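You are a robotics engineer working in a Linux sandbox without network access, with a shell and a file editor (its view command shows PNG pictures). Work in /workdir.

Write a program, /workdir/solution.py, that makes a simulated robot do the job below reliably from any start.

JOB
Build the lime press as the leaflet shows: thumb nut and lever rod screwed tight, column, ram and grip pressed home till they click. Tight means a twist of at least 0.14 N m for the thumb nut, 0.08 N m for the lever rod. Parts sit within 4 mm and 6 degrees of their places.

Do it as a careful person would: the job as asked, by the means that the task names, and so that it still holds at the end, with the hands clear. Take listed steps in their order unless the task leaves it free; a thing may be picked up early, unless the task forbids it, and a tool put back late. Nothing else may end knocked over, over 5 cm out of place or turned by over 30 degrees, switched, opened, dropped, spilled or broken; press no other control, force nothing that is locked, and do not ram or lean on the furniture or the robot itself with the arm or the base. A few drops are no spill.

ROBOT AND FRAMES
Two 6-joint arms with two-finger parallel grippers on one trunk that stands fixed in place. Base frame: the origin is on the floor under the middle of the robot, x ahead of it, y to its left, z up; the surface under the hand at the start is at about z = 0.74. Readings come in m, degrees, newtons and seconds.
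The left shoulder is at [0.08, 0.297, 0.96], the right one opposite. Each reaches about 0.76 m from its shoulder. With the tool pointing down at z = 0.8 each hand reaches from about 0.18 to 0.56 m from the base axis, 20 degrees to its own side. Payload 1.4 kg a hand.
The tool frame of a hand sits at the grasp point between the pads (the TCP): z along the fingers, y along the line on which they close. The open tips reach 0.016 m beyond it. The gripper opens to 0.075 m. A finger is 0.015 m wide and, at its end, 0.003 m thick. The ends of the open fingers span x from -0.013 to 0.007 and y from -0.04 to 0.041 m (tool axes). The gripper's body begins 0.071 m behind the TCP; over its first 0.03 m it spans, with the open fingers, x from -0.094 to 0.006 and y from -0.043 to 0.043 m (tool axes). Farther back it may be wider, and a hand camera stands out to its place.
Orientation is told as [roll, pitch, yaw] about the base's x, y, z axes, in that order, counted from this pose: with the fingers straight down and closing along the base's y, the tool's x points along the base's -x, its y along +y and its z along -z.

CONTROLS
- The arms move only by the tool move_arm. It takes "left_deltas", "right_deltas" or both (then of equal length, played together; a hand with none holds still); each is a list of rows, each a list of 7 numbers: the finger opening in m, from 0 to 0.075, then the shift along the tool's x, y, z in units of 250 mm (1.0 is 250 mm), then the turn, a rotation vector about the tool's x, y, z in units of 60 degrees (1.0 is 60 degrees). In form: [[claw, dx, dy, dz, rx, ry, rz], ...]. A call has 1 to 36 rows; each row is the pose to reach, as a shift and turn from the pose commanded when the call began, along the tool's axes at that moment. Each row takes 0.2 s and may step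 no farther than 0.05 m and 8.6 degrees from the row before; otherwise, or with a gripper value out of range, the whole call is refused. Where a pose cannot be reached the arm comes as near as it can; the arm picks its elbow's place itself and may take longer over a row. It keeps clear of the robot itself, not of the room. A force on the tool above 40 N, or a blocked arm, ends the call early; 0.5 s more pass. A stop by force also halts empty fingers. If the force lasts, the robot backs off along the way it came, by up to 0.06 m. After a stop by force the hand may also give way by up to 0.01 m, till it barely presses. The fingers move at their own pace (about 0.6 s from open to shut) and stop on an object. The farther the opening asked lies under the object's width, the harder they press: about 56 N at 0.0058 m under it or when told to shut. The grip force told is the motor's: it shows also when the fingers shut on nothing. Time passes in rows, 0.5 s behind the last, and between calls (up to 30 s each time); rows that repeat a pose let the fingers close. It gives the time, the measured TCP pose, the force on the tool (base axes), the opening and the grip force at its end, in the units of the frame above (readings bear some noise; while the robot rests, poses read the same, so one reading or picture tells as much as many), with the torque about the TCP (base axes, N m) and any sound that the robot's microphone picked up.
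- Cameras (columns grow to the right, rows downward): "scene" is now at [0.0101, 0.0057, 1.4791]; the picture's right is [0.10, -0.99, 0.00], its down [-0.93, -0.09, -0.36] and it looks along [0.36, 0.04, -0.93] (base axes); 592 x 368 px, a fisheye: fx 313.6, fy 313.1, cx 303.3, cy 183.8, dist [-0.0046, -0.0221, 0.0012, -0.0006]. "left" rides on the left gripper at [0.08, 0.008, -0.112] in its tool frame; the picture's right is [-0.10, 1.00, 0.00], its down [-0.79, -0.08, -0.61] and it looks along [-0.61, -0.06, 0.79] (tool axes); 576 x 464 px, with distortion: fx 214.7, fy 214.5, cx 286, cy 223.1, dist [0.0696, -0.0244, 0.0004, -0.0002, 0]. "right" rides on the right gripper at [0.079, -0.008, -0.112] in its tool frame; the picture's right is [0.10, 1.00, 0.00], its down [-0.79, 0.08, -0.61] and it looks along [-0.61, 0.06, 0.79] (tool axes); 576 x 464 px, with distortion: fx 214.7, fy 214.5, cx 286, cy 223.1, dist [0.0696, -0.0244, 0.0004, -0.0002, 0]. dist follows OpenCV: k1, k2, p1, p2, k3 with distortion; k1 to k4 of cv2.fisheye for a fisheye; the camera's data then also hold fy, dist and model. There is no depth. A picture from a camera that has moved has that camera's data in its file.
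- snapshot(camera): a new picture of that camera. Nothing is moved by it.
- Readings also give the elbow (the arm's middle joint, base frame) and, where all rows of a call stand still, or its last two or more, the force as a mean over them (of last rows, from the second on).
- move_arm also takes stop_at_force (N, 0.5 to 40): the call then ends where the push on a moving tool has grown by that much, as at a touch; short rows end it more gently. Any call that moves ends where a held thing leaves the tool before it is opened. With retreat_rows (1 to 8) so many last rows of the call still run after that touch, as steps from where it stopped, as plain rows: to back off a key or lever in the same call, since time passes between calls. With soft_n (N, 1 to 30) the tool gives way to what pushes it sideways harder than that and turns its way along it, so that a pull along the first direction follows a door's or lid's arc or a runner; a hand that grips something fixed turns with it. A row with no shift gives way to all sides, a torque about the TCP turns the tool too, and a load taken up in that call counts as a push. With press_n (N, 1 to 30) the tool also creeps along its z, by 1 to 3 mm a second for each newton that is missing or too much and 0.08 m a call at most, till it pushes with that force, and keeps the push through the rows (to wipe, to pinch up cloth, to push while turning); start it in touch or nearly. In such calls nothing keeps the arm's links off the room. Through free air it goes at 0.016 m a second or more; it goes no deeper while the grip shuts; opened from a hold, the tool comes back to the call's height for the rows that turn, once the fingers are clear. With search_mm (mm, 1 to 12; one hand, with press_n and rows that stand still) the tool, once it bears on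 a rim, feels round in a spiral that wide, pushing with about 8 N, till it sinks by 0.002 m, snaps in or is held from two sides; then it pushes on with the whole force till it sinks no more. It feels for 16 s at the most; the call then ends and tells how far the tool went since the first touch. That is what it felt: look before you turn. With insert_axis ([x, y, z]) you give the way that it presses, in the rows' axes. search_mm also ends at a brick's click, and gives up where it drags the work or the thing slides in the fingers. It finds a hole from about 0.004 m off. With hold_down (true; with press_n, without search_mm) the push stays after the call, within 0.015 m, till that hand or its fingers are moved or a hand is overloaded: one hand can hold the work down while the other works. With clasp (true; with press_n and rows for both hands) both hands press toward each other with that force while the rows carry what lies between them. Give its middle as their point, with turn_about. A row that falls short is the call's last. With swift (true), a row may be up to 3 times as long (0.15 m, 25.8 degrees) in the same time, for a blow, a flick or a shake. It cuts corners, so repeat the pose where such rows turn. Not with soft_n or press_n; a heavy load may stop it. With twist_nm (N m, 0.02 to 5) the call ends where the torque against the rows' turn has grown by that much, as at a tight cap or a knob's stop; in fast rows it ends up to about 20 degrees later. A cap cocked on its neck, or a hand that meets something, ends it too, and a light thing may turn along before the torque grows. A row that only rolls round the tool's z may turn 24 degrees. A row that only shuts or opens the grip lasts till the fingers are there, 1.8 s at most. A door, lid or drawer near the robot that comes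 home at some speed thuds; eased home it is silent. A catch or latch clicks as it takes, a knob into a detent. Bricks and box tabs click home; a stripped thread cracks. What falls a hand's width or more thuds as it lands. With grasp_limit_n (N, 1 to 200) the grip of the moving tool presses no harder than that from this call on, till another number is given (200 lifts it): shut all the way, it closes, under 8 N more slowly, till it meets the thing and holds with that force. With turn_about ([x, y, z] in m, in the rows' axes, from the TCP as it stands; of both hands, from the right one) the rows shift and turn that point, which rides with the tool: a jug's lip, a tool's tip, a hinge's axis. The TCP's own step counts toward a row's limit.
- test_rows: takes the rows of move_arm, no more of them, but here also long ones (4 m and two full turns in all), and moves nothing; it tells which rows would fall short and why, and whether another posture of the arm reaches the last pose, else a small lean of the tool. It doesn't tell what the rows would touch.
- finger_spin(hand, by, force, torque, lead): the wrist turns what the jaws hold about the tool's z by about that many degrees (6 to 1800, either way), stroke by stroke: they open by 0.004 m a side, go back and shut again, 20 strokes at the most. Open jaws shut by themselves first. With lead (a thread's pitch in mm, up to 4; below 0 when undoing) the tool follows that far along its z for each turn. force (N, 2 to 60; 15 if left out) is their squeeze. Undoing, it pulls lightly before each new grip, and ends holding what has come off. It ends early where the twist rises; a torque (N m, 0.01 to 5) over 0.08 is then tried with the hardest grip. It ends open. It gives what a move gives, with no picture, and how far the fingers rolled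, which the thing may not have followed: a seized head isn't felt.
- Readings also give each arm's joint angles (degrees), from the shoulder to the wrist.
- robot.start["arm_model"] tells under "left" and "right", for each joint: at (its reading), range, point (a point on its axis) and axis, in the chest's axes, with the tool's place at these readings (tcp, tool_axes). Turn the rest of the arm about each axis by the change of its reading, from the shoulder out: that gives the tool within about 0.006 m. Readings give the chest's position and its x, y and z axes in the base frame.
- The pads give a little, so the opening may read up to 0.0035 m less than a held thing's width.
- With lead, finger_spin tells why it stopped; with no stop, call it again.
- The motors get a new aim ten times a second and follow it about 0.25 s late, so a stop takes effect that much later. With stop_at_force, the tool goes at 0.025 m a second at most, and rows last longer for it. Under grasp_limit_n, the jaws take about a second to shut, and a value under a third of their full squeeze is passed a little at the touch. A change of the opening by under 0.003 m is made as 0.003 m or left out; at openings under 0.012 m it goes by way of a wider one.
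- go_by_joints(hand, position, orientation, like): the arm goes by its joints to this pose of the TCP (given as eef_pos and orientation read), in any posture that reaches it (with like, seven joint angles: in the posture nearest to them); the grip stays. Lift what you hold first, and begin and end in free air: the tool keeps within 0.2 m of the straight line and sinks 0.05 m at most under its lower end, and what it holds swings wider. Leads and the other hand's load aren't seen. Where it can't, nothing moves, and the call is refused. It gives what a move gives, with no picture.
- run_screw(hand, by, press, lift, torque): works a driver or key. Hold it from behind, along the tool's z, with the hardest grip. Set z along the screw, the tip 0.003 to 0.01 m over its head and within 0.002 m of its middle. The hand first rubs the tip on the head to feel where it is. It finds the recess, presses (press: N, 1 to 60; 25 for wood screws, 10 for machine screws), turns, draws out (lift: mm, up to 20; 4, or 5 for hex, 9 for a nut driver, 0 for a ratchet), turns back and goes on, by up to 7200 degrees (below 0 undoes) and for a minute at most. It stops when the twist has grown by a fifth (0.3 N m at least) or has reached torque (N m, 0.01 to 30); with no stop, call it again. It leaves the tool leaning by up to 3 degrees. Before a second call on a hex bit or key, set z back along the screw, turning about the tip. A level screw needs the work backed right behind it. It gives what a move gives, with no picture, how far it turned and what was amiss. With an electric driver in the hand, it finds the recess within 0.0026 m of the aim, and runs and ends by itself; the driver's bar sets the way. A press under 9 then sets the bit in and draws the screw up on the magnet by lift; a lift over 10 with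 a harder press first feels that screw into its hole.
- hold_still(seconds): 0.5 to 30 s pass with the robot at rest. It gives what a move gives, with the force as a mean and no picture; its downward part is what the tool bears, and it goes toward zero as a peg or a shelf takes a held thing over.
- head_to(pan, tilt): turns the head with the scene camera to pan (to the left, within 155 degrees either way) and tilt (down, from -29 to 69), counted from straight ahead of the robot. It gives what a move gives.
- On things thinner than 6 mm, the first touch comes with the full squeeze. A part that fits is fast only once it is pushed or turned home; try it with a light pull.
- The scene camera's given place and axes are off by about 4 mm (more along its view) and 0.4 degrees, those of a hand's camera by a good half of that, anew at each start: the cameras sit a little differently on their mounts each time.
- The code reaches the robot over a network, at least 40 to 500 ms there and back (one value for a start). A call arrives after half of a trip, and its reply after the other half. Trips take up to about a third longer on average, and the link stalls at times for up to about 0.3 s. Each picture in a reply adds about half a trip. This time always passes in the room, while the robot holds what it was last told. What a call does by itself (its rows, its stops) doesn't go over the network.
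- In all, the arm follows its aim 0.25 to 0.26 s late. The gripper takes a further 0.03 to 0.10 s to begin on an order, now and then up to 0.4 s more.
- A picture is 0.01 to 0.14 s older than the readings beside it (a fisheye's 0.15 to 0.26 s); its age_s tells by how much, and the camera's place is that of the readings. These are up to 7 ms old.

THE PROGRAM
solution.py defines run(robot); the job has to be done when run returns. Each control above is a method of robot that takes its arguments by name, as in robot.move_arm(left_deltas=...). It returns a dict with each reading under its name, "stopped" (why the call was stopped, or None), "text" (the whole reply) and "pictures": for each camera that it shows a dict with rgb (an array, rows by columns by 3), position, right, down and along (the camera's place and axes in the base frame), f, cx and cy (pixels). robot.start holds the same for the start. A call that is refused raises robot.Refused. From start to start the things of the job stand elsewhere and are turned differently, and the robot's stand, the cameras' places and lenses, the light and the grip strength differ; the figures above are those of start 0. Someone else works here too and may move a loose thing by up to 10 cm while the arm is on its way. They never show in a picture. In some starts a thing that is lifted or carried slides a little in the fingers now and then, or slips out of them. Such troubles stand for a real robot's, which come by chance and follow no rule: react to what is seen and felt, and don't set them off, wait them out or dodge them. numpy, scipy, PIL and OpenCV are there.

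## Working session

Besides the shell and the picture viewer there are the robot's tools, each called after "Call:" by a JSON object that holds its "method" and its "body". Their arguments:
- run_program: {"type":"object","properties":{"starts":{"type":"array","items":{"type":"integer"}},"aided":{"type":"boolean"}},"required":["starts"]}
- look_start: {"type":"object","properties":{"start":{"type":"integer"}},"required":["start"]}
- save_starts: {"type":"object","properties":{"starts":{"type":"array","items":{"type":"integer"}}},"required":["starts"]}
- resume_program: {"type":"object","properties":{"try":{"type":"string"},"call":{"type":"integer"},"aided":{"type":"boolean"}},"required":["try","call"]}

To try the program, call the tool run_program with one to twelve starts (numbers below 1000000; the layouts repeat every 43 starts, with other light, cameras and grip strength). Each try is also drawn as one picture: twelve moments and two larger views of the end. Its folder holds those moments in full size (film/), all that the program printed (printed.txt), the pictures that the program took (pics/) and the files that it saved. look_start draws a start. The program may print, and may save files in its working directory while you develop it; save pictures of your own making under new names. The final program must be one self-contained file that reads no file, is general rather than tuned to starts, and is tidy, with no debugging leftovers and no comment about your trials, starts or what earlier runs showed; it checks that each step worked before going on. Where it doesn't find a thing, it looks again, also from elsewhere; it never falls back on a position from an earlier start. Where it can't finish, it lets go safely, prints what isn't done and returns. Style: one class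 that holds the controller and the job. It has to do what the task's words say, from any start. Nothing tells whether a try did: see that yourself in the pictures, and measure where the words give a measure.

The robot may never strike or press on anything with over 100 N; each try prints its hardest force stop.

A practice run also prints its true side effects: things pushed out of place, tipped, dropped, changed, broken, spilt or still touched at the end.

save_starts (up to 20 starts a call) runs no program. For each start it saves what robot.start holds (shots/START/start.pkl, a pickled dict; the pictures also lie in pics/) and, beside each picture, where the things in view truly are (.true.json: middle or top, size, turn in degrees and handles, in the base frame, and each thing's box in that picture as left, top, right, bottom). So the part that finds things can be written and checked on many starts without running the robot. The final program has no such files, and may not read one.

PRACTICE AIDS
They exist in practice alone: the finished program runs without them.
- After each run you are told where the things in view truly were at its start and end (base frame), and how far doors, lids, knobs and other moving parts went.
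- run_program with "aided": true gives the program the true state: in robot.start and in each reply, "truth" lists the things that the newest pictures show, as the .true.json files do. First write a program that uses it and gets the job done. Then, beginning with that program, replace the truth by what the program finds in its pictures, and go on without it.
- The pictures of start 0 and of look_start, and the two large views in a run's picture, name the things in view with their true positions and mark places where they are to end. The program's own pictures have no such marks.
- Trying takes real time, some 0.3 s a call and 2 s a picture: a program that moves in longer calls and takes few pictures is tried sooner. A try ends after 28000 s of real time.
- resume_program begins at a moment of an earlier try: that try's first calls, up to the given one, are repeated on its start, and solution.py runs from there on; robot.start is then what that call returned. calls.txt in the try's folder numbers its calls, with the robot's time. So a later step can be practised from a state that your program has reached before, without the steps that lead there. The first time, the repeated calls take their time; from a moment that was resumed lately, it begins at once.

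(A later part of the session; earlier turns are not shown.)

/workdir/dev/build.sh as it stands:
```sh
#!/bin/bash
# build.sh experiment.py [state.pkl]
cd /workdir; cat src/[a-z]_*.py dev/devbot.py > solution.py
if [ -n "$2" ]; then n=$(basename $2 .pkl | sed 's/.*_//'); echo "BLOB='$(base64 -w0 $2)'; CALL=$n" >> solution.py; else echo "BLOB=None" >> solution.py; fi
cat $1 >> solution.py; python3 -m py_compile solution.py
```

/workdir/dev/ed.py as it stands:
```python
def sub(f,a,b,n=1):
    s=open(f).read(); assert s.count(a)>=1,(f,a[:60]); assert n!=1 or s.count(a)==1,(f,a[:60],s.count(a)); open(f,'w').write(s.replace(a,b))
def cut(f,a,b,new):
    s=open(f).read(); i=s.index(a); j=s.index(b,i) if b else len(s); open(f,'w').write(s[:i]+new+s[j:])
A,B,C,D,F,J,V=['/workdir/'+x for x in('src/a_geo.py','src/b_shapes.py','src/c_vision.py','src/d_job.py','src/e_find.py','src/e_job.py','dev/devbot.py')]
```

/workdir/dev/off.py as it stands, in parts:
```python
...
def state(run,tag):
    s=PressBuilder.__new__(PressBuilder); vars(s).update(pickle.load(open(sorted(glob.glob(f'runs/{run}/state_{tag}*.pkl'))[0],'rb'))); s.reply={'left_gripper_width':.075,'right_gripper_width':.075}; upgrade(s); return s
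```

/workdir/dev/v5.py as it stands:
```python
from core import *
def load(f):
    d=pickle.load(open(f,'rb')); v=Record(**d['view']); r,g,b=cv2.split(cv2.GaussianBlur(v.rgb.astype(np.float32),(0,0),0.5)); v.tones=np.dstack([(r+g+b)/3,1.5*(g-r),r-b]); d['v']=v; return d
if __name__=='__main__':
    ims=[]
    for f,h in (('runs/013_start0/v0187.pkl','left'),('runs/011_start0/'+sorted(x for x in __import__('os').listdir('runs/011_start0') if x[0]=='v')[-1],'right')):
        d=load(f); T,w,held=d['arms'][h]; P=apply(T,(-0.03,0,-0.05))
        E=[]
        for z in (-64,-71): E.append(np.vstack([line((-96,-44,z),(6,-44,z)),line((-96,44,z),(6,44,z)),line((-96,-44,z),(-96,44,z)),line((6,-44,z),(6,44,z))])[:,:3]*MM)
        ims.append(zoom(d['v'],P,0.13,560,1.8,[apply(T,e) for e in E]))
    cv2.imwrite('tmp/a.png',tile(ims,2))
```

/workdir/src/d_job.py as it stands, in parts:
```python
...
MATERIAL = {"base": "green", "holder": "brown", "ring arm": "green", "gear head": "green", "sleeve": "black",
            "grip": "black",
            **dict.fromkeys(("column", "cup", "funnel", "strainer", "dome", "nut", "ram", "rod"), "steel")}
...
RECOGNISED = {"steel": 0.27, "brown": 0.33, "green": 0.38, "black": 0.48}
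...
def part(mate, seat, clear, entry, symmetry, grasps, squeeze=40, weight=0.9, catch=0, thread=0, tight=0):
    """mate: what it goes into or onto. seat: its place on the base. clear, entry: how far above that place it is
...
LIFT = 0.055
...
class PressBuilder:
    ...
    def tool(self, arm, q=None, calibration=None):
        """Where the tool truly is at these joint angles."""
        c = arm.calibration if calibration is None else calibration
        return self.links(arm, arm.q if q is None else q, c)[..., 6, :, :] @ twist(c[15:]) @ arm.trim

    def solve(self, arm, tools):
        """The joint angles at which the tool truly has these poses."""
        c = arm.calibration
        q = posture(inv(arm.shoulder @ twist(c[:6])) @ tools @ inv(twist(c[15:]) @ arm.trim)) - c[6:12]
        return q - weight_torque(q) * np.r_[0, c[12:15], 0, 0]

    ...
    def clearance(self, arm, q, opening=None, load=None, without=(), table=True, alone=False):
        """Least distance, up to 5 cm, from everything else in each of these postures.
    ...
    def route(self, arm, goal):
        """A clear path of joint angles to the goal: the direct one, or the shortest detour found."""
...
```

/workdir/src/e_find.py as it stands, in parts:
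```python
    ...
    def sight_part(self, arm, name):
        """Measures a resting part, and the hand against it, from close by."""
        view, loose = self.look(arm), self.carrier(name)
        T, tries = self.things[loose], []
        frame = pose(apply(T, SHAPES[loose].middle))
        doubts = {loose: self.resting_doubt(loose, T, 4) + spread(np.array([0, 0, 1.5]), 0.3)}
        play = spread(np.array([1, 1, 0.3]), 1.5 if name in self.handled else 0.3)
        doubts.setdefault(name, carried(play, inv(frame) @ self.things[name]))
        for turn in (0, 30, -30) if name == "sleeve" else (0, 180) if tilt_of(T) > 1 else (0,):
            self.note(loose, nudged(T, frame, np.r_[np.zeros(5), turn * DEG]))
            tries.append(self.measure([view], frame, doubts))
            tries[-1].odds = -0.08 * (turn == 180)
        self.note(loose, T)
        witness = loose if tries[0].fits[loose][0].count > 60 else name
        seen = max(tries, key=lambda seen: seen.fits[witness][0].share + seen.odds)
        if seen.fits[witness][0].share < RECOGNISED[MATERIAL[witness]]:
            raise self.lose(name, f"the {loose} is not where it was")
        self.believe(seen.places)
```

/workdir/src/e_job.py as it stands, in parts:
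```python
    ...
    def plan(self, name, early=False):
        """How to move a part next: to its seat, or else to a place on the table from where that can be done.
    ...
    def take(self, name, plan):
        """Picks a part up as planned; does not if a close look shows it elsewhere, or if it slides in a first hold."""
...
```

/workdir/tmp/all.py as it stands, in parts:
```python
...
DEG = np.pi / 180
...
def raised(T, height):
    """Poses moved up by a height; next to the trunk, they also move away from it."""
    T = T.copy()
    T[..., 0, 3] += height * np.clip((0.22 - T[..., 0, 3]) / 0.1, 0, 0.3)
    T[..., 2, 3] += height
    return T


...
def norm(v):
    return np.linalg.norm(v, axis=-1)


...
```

```bash
cd /workdir/dev; cat > e54.py <<'E'
from ed import *
sub(F,'''        """Measures a resting part, and the hand against it, from close by."""
''','''        """Measures a resting part and the hand from close by; asks less where searches keep finding the part."""
''')
sub(F,'''        if seen.fits[witness][0].share < RECOGNISED[MATERIAL[witness]]:
''','''        returns = sum(norm((tool - frame)[:3, 3]) < 0.13 for _, tool in self.mishaps)
        if seen.fits[witness][0].share < RECOGNISED[MATERIAL[witness]] * np.clip(1.1 - 0.1 * returns, 0.7, 1):
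''')
E
python e54.py; cd ..; dev/final.sh; grep -v "swing\|== state" runs/044_start248/log.txt | grep -B8 -A6 "no clear way" | cut -c1-170 | head -30; grep -c . runs/044_start250/log.txt;  grep "no clear way" runs/0[34]*/log.txt | grep -v Trouble | wc -l; for f in $(grep -l "no clear way" runs/03[3-9]*/log.txt runs/04*/log.txt); do grep -v "swing\|== state" $f | grep -B1 '!!!.*no clear' | cut -c1-110 | sed "s|^|$(basename $(dirname $f)) |"; done | head -50
```

```text
lines 2245 longest 119
once ['run', '__init__']
never loaded ['run', '_', '__init__']
fields never read set()
   lowered 135 [-4.0 -0.7 1.0 -0.3 0.9 -0.1] F [0.6, 1.0, 2.1] w 0.0178
   press 9 137 [-6.0 -1.3 -1.1 -0.4 1.2 -0.0] F [-1.3, -1.3, 7.3] w 0.0175
   press 14 138 [-6.7 -1.2 -2.5 -0.3 1.3 0.1] F [1.1, 1.4, 14.8] w 0.0175
   >> 139 ['heard: snap']
   press 19 139 [-7.0 -1.9 -5.9 -0.3 1.2 0.2] F [0.6, 2.3, 18.6] w 0.0175
   press 0 140 [-1.4 1.2 -0.3 0.2 0.2 -0.1] F [2.3, 3.1, 1.3] w 0.0175
   seated column True [-0.2 -0.1 -0.4 0.2 0.0 -0.6] true [0.0 0.0 -0.0] yaw 0 tilt 0 P66/119 co62/302 P58/484 co53/173 P68/114 co61/302 P58/480 co53/173
--- cup  right (0, 35, 0) score 5.5 stop None cpu 0.5 t 432.3
!!! trouble 146 no clear way for the right arm
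--- cup  right (0, 35, 0) score 5.5 stop None cpu 0.5 t 447.8
   part 149 cup error [-0.7 0.1 -0.0] -> [-0.9 0.0 -0.3] P0/0 cu57/168
   load 163  est [-1.8 -0.1 32.1 -0.2 0.7 0.4] true [-1.0 0.0 32.0] yaw 110 tilt 1 ba69/426 ba46/319 cu62/114 cu54/93 worth 0.61
   load 166  est [0.5 1.1 16.1 0.2 0.0 -0.1] true [1.0 1.0 16.0] yaw 110 tilt 0 ba69/409 ba48/305 cu65/114 cu45/98 worth 0.59
   probe 174 [-0.8 -0.7 3.8 -0.3 0.1 0.1] F [0.3, -0.5, -0.4] w 0.0516
   load 176 touch est [-1.1 -0.7 4.1 -0.0 0.2 0.1] true [0.0 -1.0 3.0] yaw 110 tilt 0 ba69/403 ba49/259 cu72/74 cu48/86 worth 0.63
296
15
033_start135    load 943  est [-2.4 0.4 14.5 0.1 -0.2 0.2] true [-3.0 0.0 15.0] yaw -61 tilt 1 ba52/398 ba63/343 fu59/123 f
033_start135 !!! trouble 944 no clear way for the left arm
033_start135 !!! trouble 947 no clear way for the left arm
033_start135 !!! trouble 949 no clear way for the left arm
033_start135 !!! trouble 951 no clear way for the left arm
033_start135 !!! trouble 953 no clear way for the left arm
033_start135 !!! trouble 955 no clear way for the left arm
033_start135 !!! trouble 957 no clear way for the left arm
033_start144    load 837 touch est [-1.2 0.9 11.6 1.1 -2.1 -0.4] true [-2.0 0.0 -1.3] yaw 66 tilt 177 ba38/439 ba49/324 ro4
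033_start144 !!! trouble 838 no clear way for the right arm
034_start31 --- cup  right (0, 35, 0) score 5.7 stop None cpu 0.3 t 206.0
034_start31 !!! trouble 76 no clear way for the right arm
039_start33 --- column  right (2, 45, 0) score 5.0 stop None cpu 0.2 t 216.7
039_start33 !!! trouble 75 no clear way for the right arm
039_start42 --- nut  left (1, 150, 0) score -1.1 stop [273.1 191.5 105.0 90.0] cpu 70.5 t 1472.3
039_start42 !!! trouble 635 no clear way for the left arm
039_start42 --
039_start42    search nut 643 [5.0 256.2 -0.1]
039_start42 !!! trouble 643 no clear way for the left arm
039_start42 --
039_start42    search nut 668 [35.5 260.5 -0.4]old
039_start42 !!! trouble 668 no clear way for the right arm
044_start248 --- cup  right (0, 35, 0) score 5.5 stop None cpu 0.5 t 432.3
044_start248 !!! trouble 146 no clear way for the right arm
```

```bash
cd /workdir; export OMP_NUM_THREADS=1 OPENBLAS_NUM_THREADS=1; cat > dev/r40.py <<'E'
from off import *
for run,tag,n in (('044_start248','trouble_146','cup'),('039_start33','trouble_75','column'),('034_start31','trouble_76','cup')):
    s=state(run,tag); s.mishaps=[]; p=s.plan(n); arm=p.arm; s.reply[arm.side+'_gripper_width']=p.take.opening
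    q=s.solve(arm,raised(s.things[n]@p.take.tool,LIFT)); ok=[]; t=time.process_time()
    for k in range(12):
        try: ok.append(len(s.route(arm,q)))
        except Trouble: ok.append(0)
    print(run,ok,'cpu %.1f'%((time.process_time()-t)/12),arm.q/DEG,q/DEG,s.tool(arm)[:3,3],s.tool(arm,q)[:3,3],s.clearance(arm,np.array([arm.q,q]))*1e3)
E
python dev/r40.py
```

```text
044_start248 [37, 28, 25, 26, 25, 29, 24, 33, 37, 28, 34, 28] cpu 0.5 [51.92 42.16 65.34 41.95 33.81 39.55] [ 64.7   47.63  72.8   32.13 -21.51 -37.21] [0.44 0.08 0.93] [0.25 0.2  0.84] [26.19 29.44]
039_start33 [38, 30, 0, 31, 30, 26, 43, 32, 33, 36, 48, 32] cpu 2.1 [  4.98   6.55 144.09  29.01 -16.77  93.82] [ 25.14  19.92 101.13  18.46  19.02  17.3 ] [ 0.28 -0.19  0.82] [ 0.51 -0.13  0.93] [42.89  9.99]
034_start31 [42, 46, 33, 34, 32, 34, 36, 32, 41, 32, 40, 35] cpu 0.3 [34.61 43.58 63.86 35.44 24.16 23.23] [ 34.85  30.38 101.02  48.21 -34.75 -86.77] [ 0.55 -0.01  0.93] [ 0.33 -0.03  0.84] [26.09 29.44]
```

```bash
cd /workdir; export OMP_NUM_THREADS=1 OPENBLAS_NUM_THREADS=1; sed -i "s/=p.take.opening/=0.037/" dev/r40.py; python dev/r40.py
```

```text
044_start248 [29, 33, 34, 0, 37, 43, 36, 37, 0, 37, 32, 31] cpu 1.5 [51.92 42.16 65.34 41.95 33.81 39.55] [ 64.7   47.63  72.8   32.13 -21.51 -37.21] [0.44 0.08 0.93] [0.25 0.2  0.84] [ 9.2  27.17]
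039_start33 [38, 0, 35, 39, 30, 26, 43, 32, 33, 36, 48, 32] cpu 2.1 [  4.98   6.55 144.09  29.01 -16.77  93.82] [ 25.14  19.92 101.13  18.46  19.02  17.3 ] [ 0.28 -0.19  0.82] [ 0.51 -0.13  0.93] [42.72  9.49]
034_start31 [37, 38, 0, 33, 35, 37, 0, 58, 0, 0, 43, 38] cpu 2.2 [34.61 43.58 63.86 35.44 24.16 23.23] [ 34.85  30.38 101.02  48.21 -34.75 -86.77] [ 0.55 -0.01  0.93] [ 0.33 -0.03  0.84] [ 9.1  27.18]
```

```bash
cd /workdir; python - <<'E'
import cv2,numpy as np,json
ims=[]
for n in ('587_left','607_left','615_left','621_left'):
    im=cv2.imread(f'runs/041_start248/pics/{n}.png'); ims.append(cv2.resize(im[60:280,180:400],None,fx=1.8,fy=1.8,interpolation=cv2.INTER_CUBIC))
cv2.imwrite('tmp/a.png',np.hstack(ims))
E
awk '$4=="snapshot"{n++; a[n]=$1} END{print n}' runs/041_start248/calls.txt; ls runs/041_start248/pics/*.json | sed 's/.*\///' | sort -n | grep -n "587_left\|604_scene"; awk '$4=="snapshot"{n++; if(n>=125 && n<=140) printf "%d:%s@%s ", n+3,$1,$2}' runs/041_start248/calls.txt
```

```text
184
150:587_left.json
151:604_scene.json
128:417@1148.4 129:420@1161.3 130:423@1178.5 131:432@1189.9 132:448@1221.8 133:458@1234.3 134:461@1247.2 135:462@1247.5 136:464@1251.5 137:465@1251.7 138:476@1275.3 139:477@1275.5 140:480@1293.2 141:487@1302.2 142:504@1331.2 143:510@1339.6 
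```

View /workdir/tmp/a.png

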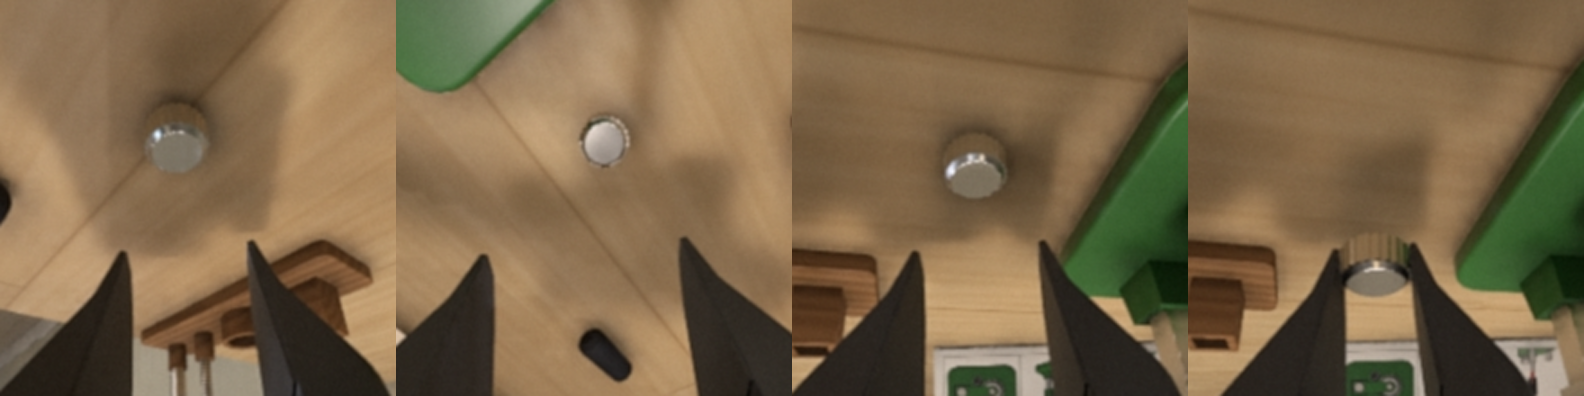

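```bash
cd /workdir; awk '$4=="snapshot"{n++} n>=147 && n<=148 {printf "%s@%s:%s ", $1,$2,substr($4,1,4)}' runs/041_start248/calls.txt; cat > solution.py <<'E'
def run(robot):
    print("\n".join(l for l in robot.start["text"].split("\n") if not l.startswith(("right","chest","head"))))
    robot.snapshot(camera="left")
E
```

```text
534@1390.8:snap 535@1392.4:move 536@1394.2:move 537@1395.1:move 538@1396.0:move 539@1396.9:move 540@1397.8:move 541@1398.7:move 542@1399.6:move 543@1400.5:move 544@1401.3:move 545@1403.6:move 546@1404.9:move 547@1406.8:move 548@1416.0:move 549@1417.6:move 550@1417.8:snap 551@1427.3:move 552@1429.2:move 
```

Call:
{"method": "resume_program", "body": {"try": "041_start248", "call": 545, "aided": true}}

```text
start 248: the program ran to its end; ended at 1404 s after 1 calls; force stops 0; side effects: none; picture: runs/045_start248/film.png
truly, at the start (base frame, m): juice cup middle [0.252, 0.201, 0.767], turned 125.0 degrees; ring arm middle [0.479, 0.274, 0.757], turned -112.0 degrees; funnel middle [0.5, -0.203, 0.784], turned -92.0 degrees; strainer cone middle [0.401, 0.445, 0.752], turned 140.0 degrees; pressing dome middle [0.386, -0.23, 0.76], turned -121.0 degrees; spacer sleeve middle [0.182, 0.174, 0.759], turned -178.0 degrees; gear head middle [0.268, 0.402, 0.756], turned -59.0 degrees; square column middle [0.502, -0.137, 0.853], turned -92.0 degrees; thumb nut middle [0.335, -0.089, 0.749], turned 60.0 degrees; ram middle [0.498, -0.257, 0.797], turned -92.0 degrees; lever rod middle [0.497, -0.297, 0.803], turned -92.0 degrees; lever grip middle [0.224, 0.105, 0.752], turned -39.0 degrees; parts holder middle [0.5, -0.209, 0.767], turned -92.0 degrees; press base middle [0.395, 0.08, 0.764], turned -90.0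 degrees; crank middle [0.449, 0.668, 0.762], turned -82.0 degrees
truly, at the end (base frame, m): juice cup middle [0.369, 0.08, 0.787], turned 15.0 degrees; gear head middle [0.409, 0.069, 0.927], turned -90.0 degrees; square column middle [0.445, 0.08, 0.859], turned -90.0 degrees; thumb nut middle [0.377, -0.049, 0.749], turned 66.0 degrees; ram middle [0.498, -0.257, 0.797], turned -92.0 degrees; lever rod middle [0.497, -0.297, 0.803], turned -92.0 degrees; lever grip middle [0.28, -0.194, 0.752], turned -8.0 degrees; press base middle [0.395, 0.08, 0.764], turned -90.0 degrees; parts holder middle [0.499, -0.209, 0.767], turned -92.0 degrees; leaflet middle [0.701, 0.167, 0.873], turned -82.0 degrees
time_s: 1403.6
left_eef_pos: [0.3293, -0.0909, 0.7604]
left_orientation: [-2.3, -24.9, -43.7]
left_contact_force: [-0.6, -0.4, 0.6]
left_mean force: [-0.35, 0.1, 1.57]
left_moment: [-0.06, 0.0, 0.01]
left_gripper_width: 0.0
left_gripper_force: 5.2
left_joint angles: [55.4, 45.5, 0.0, 94.2, 15.3, 92.6, 10.6]
left_elbow: [0.178, 0.1281, 1.145]
left joints allow a turn about the tool's z of: [130.0, -110.0]
```

```bash
cd /workdir; cp -r src bak/src_046; dev/build.sh dev/x17.py
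```

```text
(no output)
```

Call:
{"method": "run_program", "body": {"starts": [248,250,37,85], "aided": true}}

```text
start 248: the program ran to its end; ended at 2278 s after 1001 calls; force stops 0; side effects: none; picture: runs/046_start248/film.png
truly, at the start (base frame, m): juice cup middle [0.252, 0.201, 0.767], turned 125.0 degrees; ring arm middle [0.479, 0.274, 0.757], turned -112.0 degrees; funnel middle [0.5, -0.203, 0.784], turned -92.0 degrees; strainer cone middle [0.401, 0.445, 0.752], turned 140.0 degrees; pressing dome middle [0.386, -0.23, 0.76], turned -121.0 degrees; spacer sleeve middle [0.182, 0.174, 0.759], turned -178.0 degrees; gear head middle [0.268, 0.402, 0.756], turned -59.0 degrees; square column middle [0.502, -0.137, 0.853], turned -92.0 degrees; thumb nut middle [0.335, -0.089, 0.749], turned 60.0 degrees; ram middle [0.498, -0.257, 0.797], turned -92.0 degrees; lever rod middle [0.497, -0.297, 0.803], turned -92.0 degrees; lever grip middle [0.224, 0.105, 0.752], turned -39.0 degrees; parts holder middle [0.5, -0.209, 0.767], turned -92.0 degrees; press base middle [0.395, 0.08, 0.764], turned -90.0 degrees; crank middle [0.449, 0.668, 0.762], turned -82.0 degrees
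truly, at the end (base frame, m): juice cup middle [0.37, 0.08, 0.787], turned -52.0 degrees; ring arm middle [0.399, 0.08, 0.856], turned -90.0 degrees; funnel middle [0.371, 0.08, 0.841], turned -150.0 degrees; strainer cone middle [0.371, 0.079, 0.867], turned 77.0 degrees; pressing dome middle [0.371, 0.08, 0.878], turned 80.0 degrees; spacer sleeve middle [0.445, 0.08, 0.893], turned 90.0 degrees; gear head middle [0.409, 0.069, 0.927], turned -90.0 degrees; thumb nut middle [0.445, 0.08, 0.954], turned -64.0 degrees; ram middle [0.37, 0.08, 0.929], turned 2.0 degrees; lever rod middle [0.478, -0.002, 0.748], turned 75.0 degrees; lever grip middle [0.282, -0.195, 0.752], turned -9.0 degrees; crank middle [0.449, 0.668, 0.762], turned -82.0 degrees; bearing block middle [0.45, 0.775, 0.752], turned -84.0 degrees; steel comb middle [0.549, 0.653, 0.781], turned -90.0 degrees
  r = _umath_linalg.det(a, signature=signature)
Trouble: no clear way for the right arm
Trouble: the fingers do not get round the gear head
Trouble: the fingers missed the nut
Trouble: the fingers lost the nut
Trouble: the right arm fell short: stopped in row 8 (right hand): the held thing left the tool; the commanded pose is now the measured one
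Trouble: SVD did not converge
CRASH
Trouble: the right arm cannot reach that far
Trouble: the right arm cannot reach that far
Trouble: the right arm cannot reach that far
Trouble: the right arm cannot reach that far
Trouble: the right arm cannot reach that far
Giving up, because the right arm cannot reach that far. Not fitted: rod, grip
Trouble: the right arm fell short: stopped in row 12 (right hand): the held thing left the tool; the commanded pose is now the measured one

start 250: the program ran to its end; ended at 3637 s after 1334 calls; force stops 0; side effects: none; picture: runs/046_start250/film.png
truly, at the start (base frame, m): juice cup middle [0.314, 0.232, 0.767], turned -31.0 degrees; ring arm middle [0.451, 0.132, 0.757], turned -73.0 degrees; funnel middle [0.403, -0.268, 0.784], turned -76.0 degrees; strainer cone middle [0.233, 0.006, 0.752], turned 161.0 degrees; pressing dome middle [0.258, -0.179, 0.76], turned -118.0 degrees; spacer sleeve middle [0.341, 0.057, 0.759], turned -21.0 degrees; gear head middle [0.319, 0.33, 0.756], turned 82.0 degrees; square column middle [0.387, -0.204, 0.853], turned -76.0 degrees; thumb nut middle [0.187, -0.276, 0.749], turned 4.0 degrees; ram middle [0.416, -0.32, 0.797], turned -76.0 degrees; lever rod middle [0.426, -0.359, 0.803], turned -76.0 degrees; lever grip middle [0.269, -0.282, 0.752], turned 133.0 degrees; press base middle [0.395, -0.07, 0.764], turned -90.0 degrees; parts holder middle [0.404, -0.273, 0.767], turned -76.0 degrees; leaflet middle [0.715, -0.065, 0.873], turned -92.0 degrees
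truly, at the end (base frame, m): juice cup middle [0.37, -0.07, 0.787], turned -143.0 degrees; ring arm middle [0.399, -0.07, 0.856], turned -90.0 degrees; strainer cone middle [0.371, -0.07, 0.867], turned -89.0 degrees; pressing dome middle [0.371, -0.069, 0.878], turned 32.0 degrees; spacer sleeve middle [0.445, -0.07, 0.893], turned -90.0 degrees; gear head middle [0.409, -0.081, 0.927], turned -90.0 degrees; square column middle [0.445, -0.07, 0.859], turned -90.0 degrees; thumb nut middle [0.445, -0.07, 0.953], turned 171.0 degrees; ram middle [0.37, -0.069, 0.929], turned 30.0 degrees; lever rod middle [0.403, -0.097, 0.972], turned -15.0 degrees; lever grip middle [0.402, -0.098, 1.006], turned -145.0 degrees; crank middle [0.449, 0.518, 0.762], turned -82.0 degrees; bearing block middle [0.45, 0.625, 0.752], turned -84.0 degrees; bearing block middle [0.45, 0.68, 0.752], turned -96.0 degrees; steel comb middle [0.549, 0.617, 0.781], turned -90.0 degrees; steel comb middle [0.549, 0.503, 0.781], turned -90.0 degrees
The press is built.

start 37: the program ran to its end; ended at 3374 s after 1454 calls; force stops 0; side effects: none; picture: runs/046_start37/film.png
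truly, at the start (base frame, m): juice cup middle [0.251, 0.149, 0.767], turned 28.0 degrees; ring arm middle [0.526, 0.273, 0.757], turned 0.0 degrees; funnel middle [0.362, -0.189, 0.784], turned -109.0 degrees; strainer cone middle [0.294, 0.316, 0.752], turned 80.0 degrees; pressing dome middle [0.233, 0.055, 0.76], turned 42.0 degrees; spacer sleeve middle [0.304, 0.409, 0.759], turned -44.0 degrees; gear head middle [0.407, 0.313, 0.756], turned -12.0 degrees; square column middle [0.383, -0.127, 0.853], turned -109.0 degrees; thumb nut middle [0.33, 0.214, 0.749], turned -175.0 degrees; ram middle [0.345, -0.24, 0.797], turned -109.0 degrees; lever rod middle [0.332, -0.278, 0.803], turned -109.0 degrees; lever grip middle [0.238, -0.088, 0.752], turned 70.0 degrees; press base middle [0.395, 0.08, 0.764], turned -90.0 degrees; parts holder middle [0.36, -0.195, 0.767], turned -109.0 degrees; leaflet middle [0.688, 0.058, 0.873], turned -94.0 degrees
truly, at the end (base frame, m): juice cup middle [0.372, 0.079, 0.787], turned -55.0 degrees; ring arm middle [0.401, 0.077, 0.856], turned -93.0 degrees; funnel middle [0.372, 0.078, 0.841], turned 175.0 degrees; strainer cone middle [0.372, 0.077, 0.867], turned 34.0 degrees; pressing dome middle [0.373, 0.078, 0.878], turned 34.0 degrees; spacer sleeve middle [0.447, 0.075, 0.893], turned 177.0 degrees; gear head middle [0.41, 0.065, 0.927], turned -93.0 degrees; square column middle [0.447, 0.075, 0.859], turned -93.0 degrees; thumb nut middle [0.447, 0.075, 0.953], turned -103.0 degrees; ram middle [0.372, 0.078, 0.929], turned -134.0 degrees; lever rod middle [0.405, 0.049, 0.972], turned -2.0 degrees; lever grip middle [0.404, 0.048, 1.006], turned -69.0 degrees; crank middle [0.449, 0.668, 0.762], turned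 -82.0 degrees; bearing block middle [0.45, 0.775, 0.752], turned -84.0 degrees
Trouble: neither hand can bring the sleeve to its place
Trouble: the left arm fell short: stopped in row 3 (left hand): the held thing left the tool; the commanded pose is now the measured one
Trouble: the right arm fell short: stopped in row 4 (right hand): the arm was blocked; the commanded pose is now the measured one
The press is built.

start 85: the program ran to its end; ended at 2896 s after 1337 calls; force stops 0; side effects: none; picture: runs/046_start85/film.png
truly, at the start (base frame, m): juice cup middle [0.532, 0.041, 0.767], turned -169.0 degrees; ring arm middle [0.51, 0.241, 0.757], turned -174.0 degrees; funnel middle [0.483, -0.281, 0.784], turned -80.0 degrees; strainer cone middle [0.226, 0.329, 0.752], turned -79.0 degrees; pressing dome middle [0.278, -0.274, 0.76], turned -135.0 degrees; spacer sleeve middle [0.482, 0.377, 0.759], turned 143.0 degrees; gear head middle [0.353, 0.247, 0.756], turned 44.0 degrees; square column middle [0.471, -0.216, 0.853], turned -80.0 degrees; thumb nut middle [0.293, -0.158, 0.749], turned -157.0 degrees; ram middle [0.492, -0.334, 0.797], turned -80.0 degrees; lever rod middle [0.498, -0.374, 0.803], turned -80.0 degrees; lever grip middle [0.202, -0.089, 0.752], turned -144.0 degrees; press base middle [0.395, -0.02, 0.764], turned -90.0 degrees; parts holder middle [0.484, -0.287, 0.767], turned -80.0 degrees; leaflet middle [0.713, -0.1, 0.873], turned -82.0 degrees
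truly, at the end (base frame, m): juice cup middle [0.37, -0.019, 0.787], turned -95.0 degrees; ring arm middle [0.399, -0.02, 0.856], turned -90.0 degrees; funnel middle [0.37, -0.02, 0.841], turned -22.0 degrees; strainer cone middle [0.37, -0.02, 0.867], turned 70.0 degrees; pressing dome middle [0.371, -0.019, 0.878], turned -80.0 degrees; gear head middle [0.409, -0.03, 0.927], turned -90.0 degrees; square column middle [0.445, -0.02, 0.859], turned -90.0 degrees; thumb nut middle [0.445, -0.02, 0.953], turned 81.0 degrees; ram middle [0.37, -0.02, 0.929], turned -15.0 degrees; lever rod middle [0.403, -0.046, 0.972], turned -15.0 degrees; lever grip middle [0.402, -0.046, 1.007], turned 180.0 degrees; crank middle [0.449, 0.568, 0.762], turned -82.0 degrees; bearing block middle [0.45, 0.675, 0.752], turned -84.0 degrees; bearing block middle [0.45, 0.73, 0.752], turned -96.0 degrees; steel comb middle [0.549, 0.553, 0.781], turned -90.0 degrees
Trouble: the right arm fell short: stopped in row 28 (right hand): the held thing left the tool; the commanded pose is now the measured one
Trouble: the nut does not find its way in
Trouble: the nut does not find its way in
The press is built.
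```

```bash
cd /workdir; ls runs | tail -20; wc -l src/*.py; cat dev/final.sh; cat dev/build.sh; grep -n -i -B3 -A25 "traceback" runs/046_start248*/log.txt | head -120
```

```text
041_start217
041_start220
041_start223
041_start226
041_start230
041_start248
041_start249
041_start250
041_start254
041_start256
041_start257
042_start257
043_start257
044_start248
044_start250
045_start248
046_start248
046_start250
046_start37
046_start85
   189 src/a_geo.py
   312 src/b_shapes.py
   316 src/c_vision.py
   507 src/d_job.py
   232 src/e_find.py
   685 src/e_job.py
     4 src/z_run.py
  2245 total
#!/bin/bash
cd /workdir; cat src/[a-z]_*.py > solution.py; python3 -m py_compile solution.py
python3 - <<'P'
import ast,re,collections
s=open('solution.py').read(); t=ast.parse(s)
print('lines',s.count('\n'),'longest',max(map(len,s.split('\n'))))
words=collections.Counter(re.findall(r'[A-Za-z_]\w*',s))
names=set()
for n in ast.walk(t):
    if isinstance(n,(ast.FunctionDef,ast.ClassDef)): names.add(n.name)
    if isinstance(n,ast.Name) and isinstance(n.ctx,ast.Store): names.add(n.id)
    if isinstance(n,ast.alias): names.add(n.asname or n.name)
    if isinstance(n,ast.keyword) and n.arg: pass
print('once',[n for n in names if words[n]<2])
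for f in ast.walk(t):
    if isinstance(f,ast.FunctionDef):
        st={n.id for n in ast.walk(f) if isinstance(n,ast.Name) and isinstance(n.ctx,ast.Store)}|{a.arg for a in f.args.args}
        ld={n.id for n in ast.walk(f) if isinstance(n,ast.Name) and isinstance(n.ctx,ast.Load)}
        u=st-ld-{'_','self'}
        if u: print(f.name,'unused',u)
loads={n.id for n in ast.walk(t) if isinstance(n,ast.Name) and isinstance(n.ctx,ast.Load)}|{n.attr for n in ast.walk(t) if isinstance(n,ast.Attribute) and isinstance(n.ctx,ast.Load)}
print('never loaded',[n for n in names if n not in loads])
kw={k.arg for c in ast.walk(t) if isinstance(c,ast.Call) and getattr(c.func,'id','')=='Record' for k in c.keywords if k.arg}|{n.attr for n in ast.walk(t) if isinstance(n,ast.Attribute) and isinstance(n.ctx,ast.Store)}
at={n.attr for n in ast.walk(t) if isinstance(n,ast.Attribute) and isinstance(n.ctx,ast.Load)}
print('fields never read',kw-at)
P
#!/bin/bash
# build.sh experiment.py [state.pkl]
cd /workdir; cat src/[a-z]_*.py dev/devbot.py > solution.py
if [ -n "$2" ]; then n=$(basename $2 .pkl | sed 's/.*_//'); echo "BLOB='$(base64 -w0 $2)'; CALL=$n" >> solution.py; else echo "BLOB=None" >> solution.py; fi
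cat $1 >> solution.py; python3 -m py_compile solution.py
294-   press 3.5 986 [-3.9 3.3 17.0 1.0 -1.1 0.6] F [-2.3, -1.6, 4.6] w 0.0092
295-!!! trouble 986 SVD did not converge
296-== state trouble 986 t 2247.2
297:Traceback (most recent call last):
298-  File "solution.py", line 2209, in persist
299-    return step(*arguments)
300-  File "solution.py", line 2394, in install
301-    super().install(name)
302-    ~~~~~~~~~~~~~~~^^^^^^
303-  File "solution.py", line 2373, in install
304-    super().install(name); s.save(name)
305-    ~~~~~~~~~~~~~~~^^^^^^
306-  File "solution.py", line 2151, in install
307-    self.enter(arm)
308-    ~~~~~~~~~~^^^^^
309-  File "solution.py", line 1982, in enter
310-    self.stir(arm, aside, (3 + min(attempt, 2)) * MM)
311-    ~~~~~~~~~^^^^^^^^^^^^^^^^^^^^^^^^^^^^^^^^^^^^^^^^
312-  File "solution.py", line 2349, in stir
313-    super().stir(arm, *a, **k); s.tell(arm, 'stir')
314-    ~~~~~~~~~~~~^^^^^^^^^^^^^^
315-  File "solution.py", line 1953, in stir
316-    self.drive(arm, path, self.push(arm, force, arm.q))
317-    ~~~~~~~~~~^^^^^^^^^^^^^^^^^^^^^^^^^^^^^^^^^^^^^^^^^
318-  File "solution.py", line 1050, in drive
319-    self.send(arm, aims + aims[-1:], **options)
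320-    ~~~~~~~~~^^^^^^^^^^^^^^^^^^^^^^^^^^^^^^^^^^
321-  File "solution.py", line 2293, in send
322-    try: return super().send(arm, aims, **options)
```

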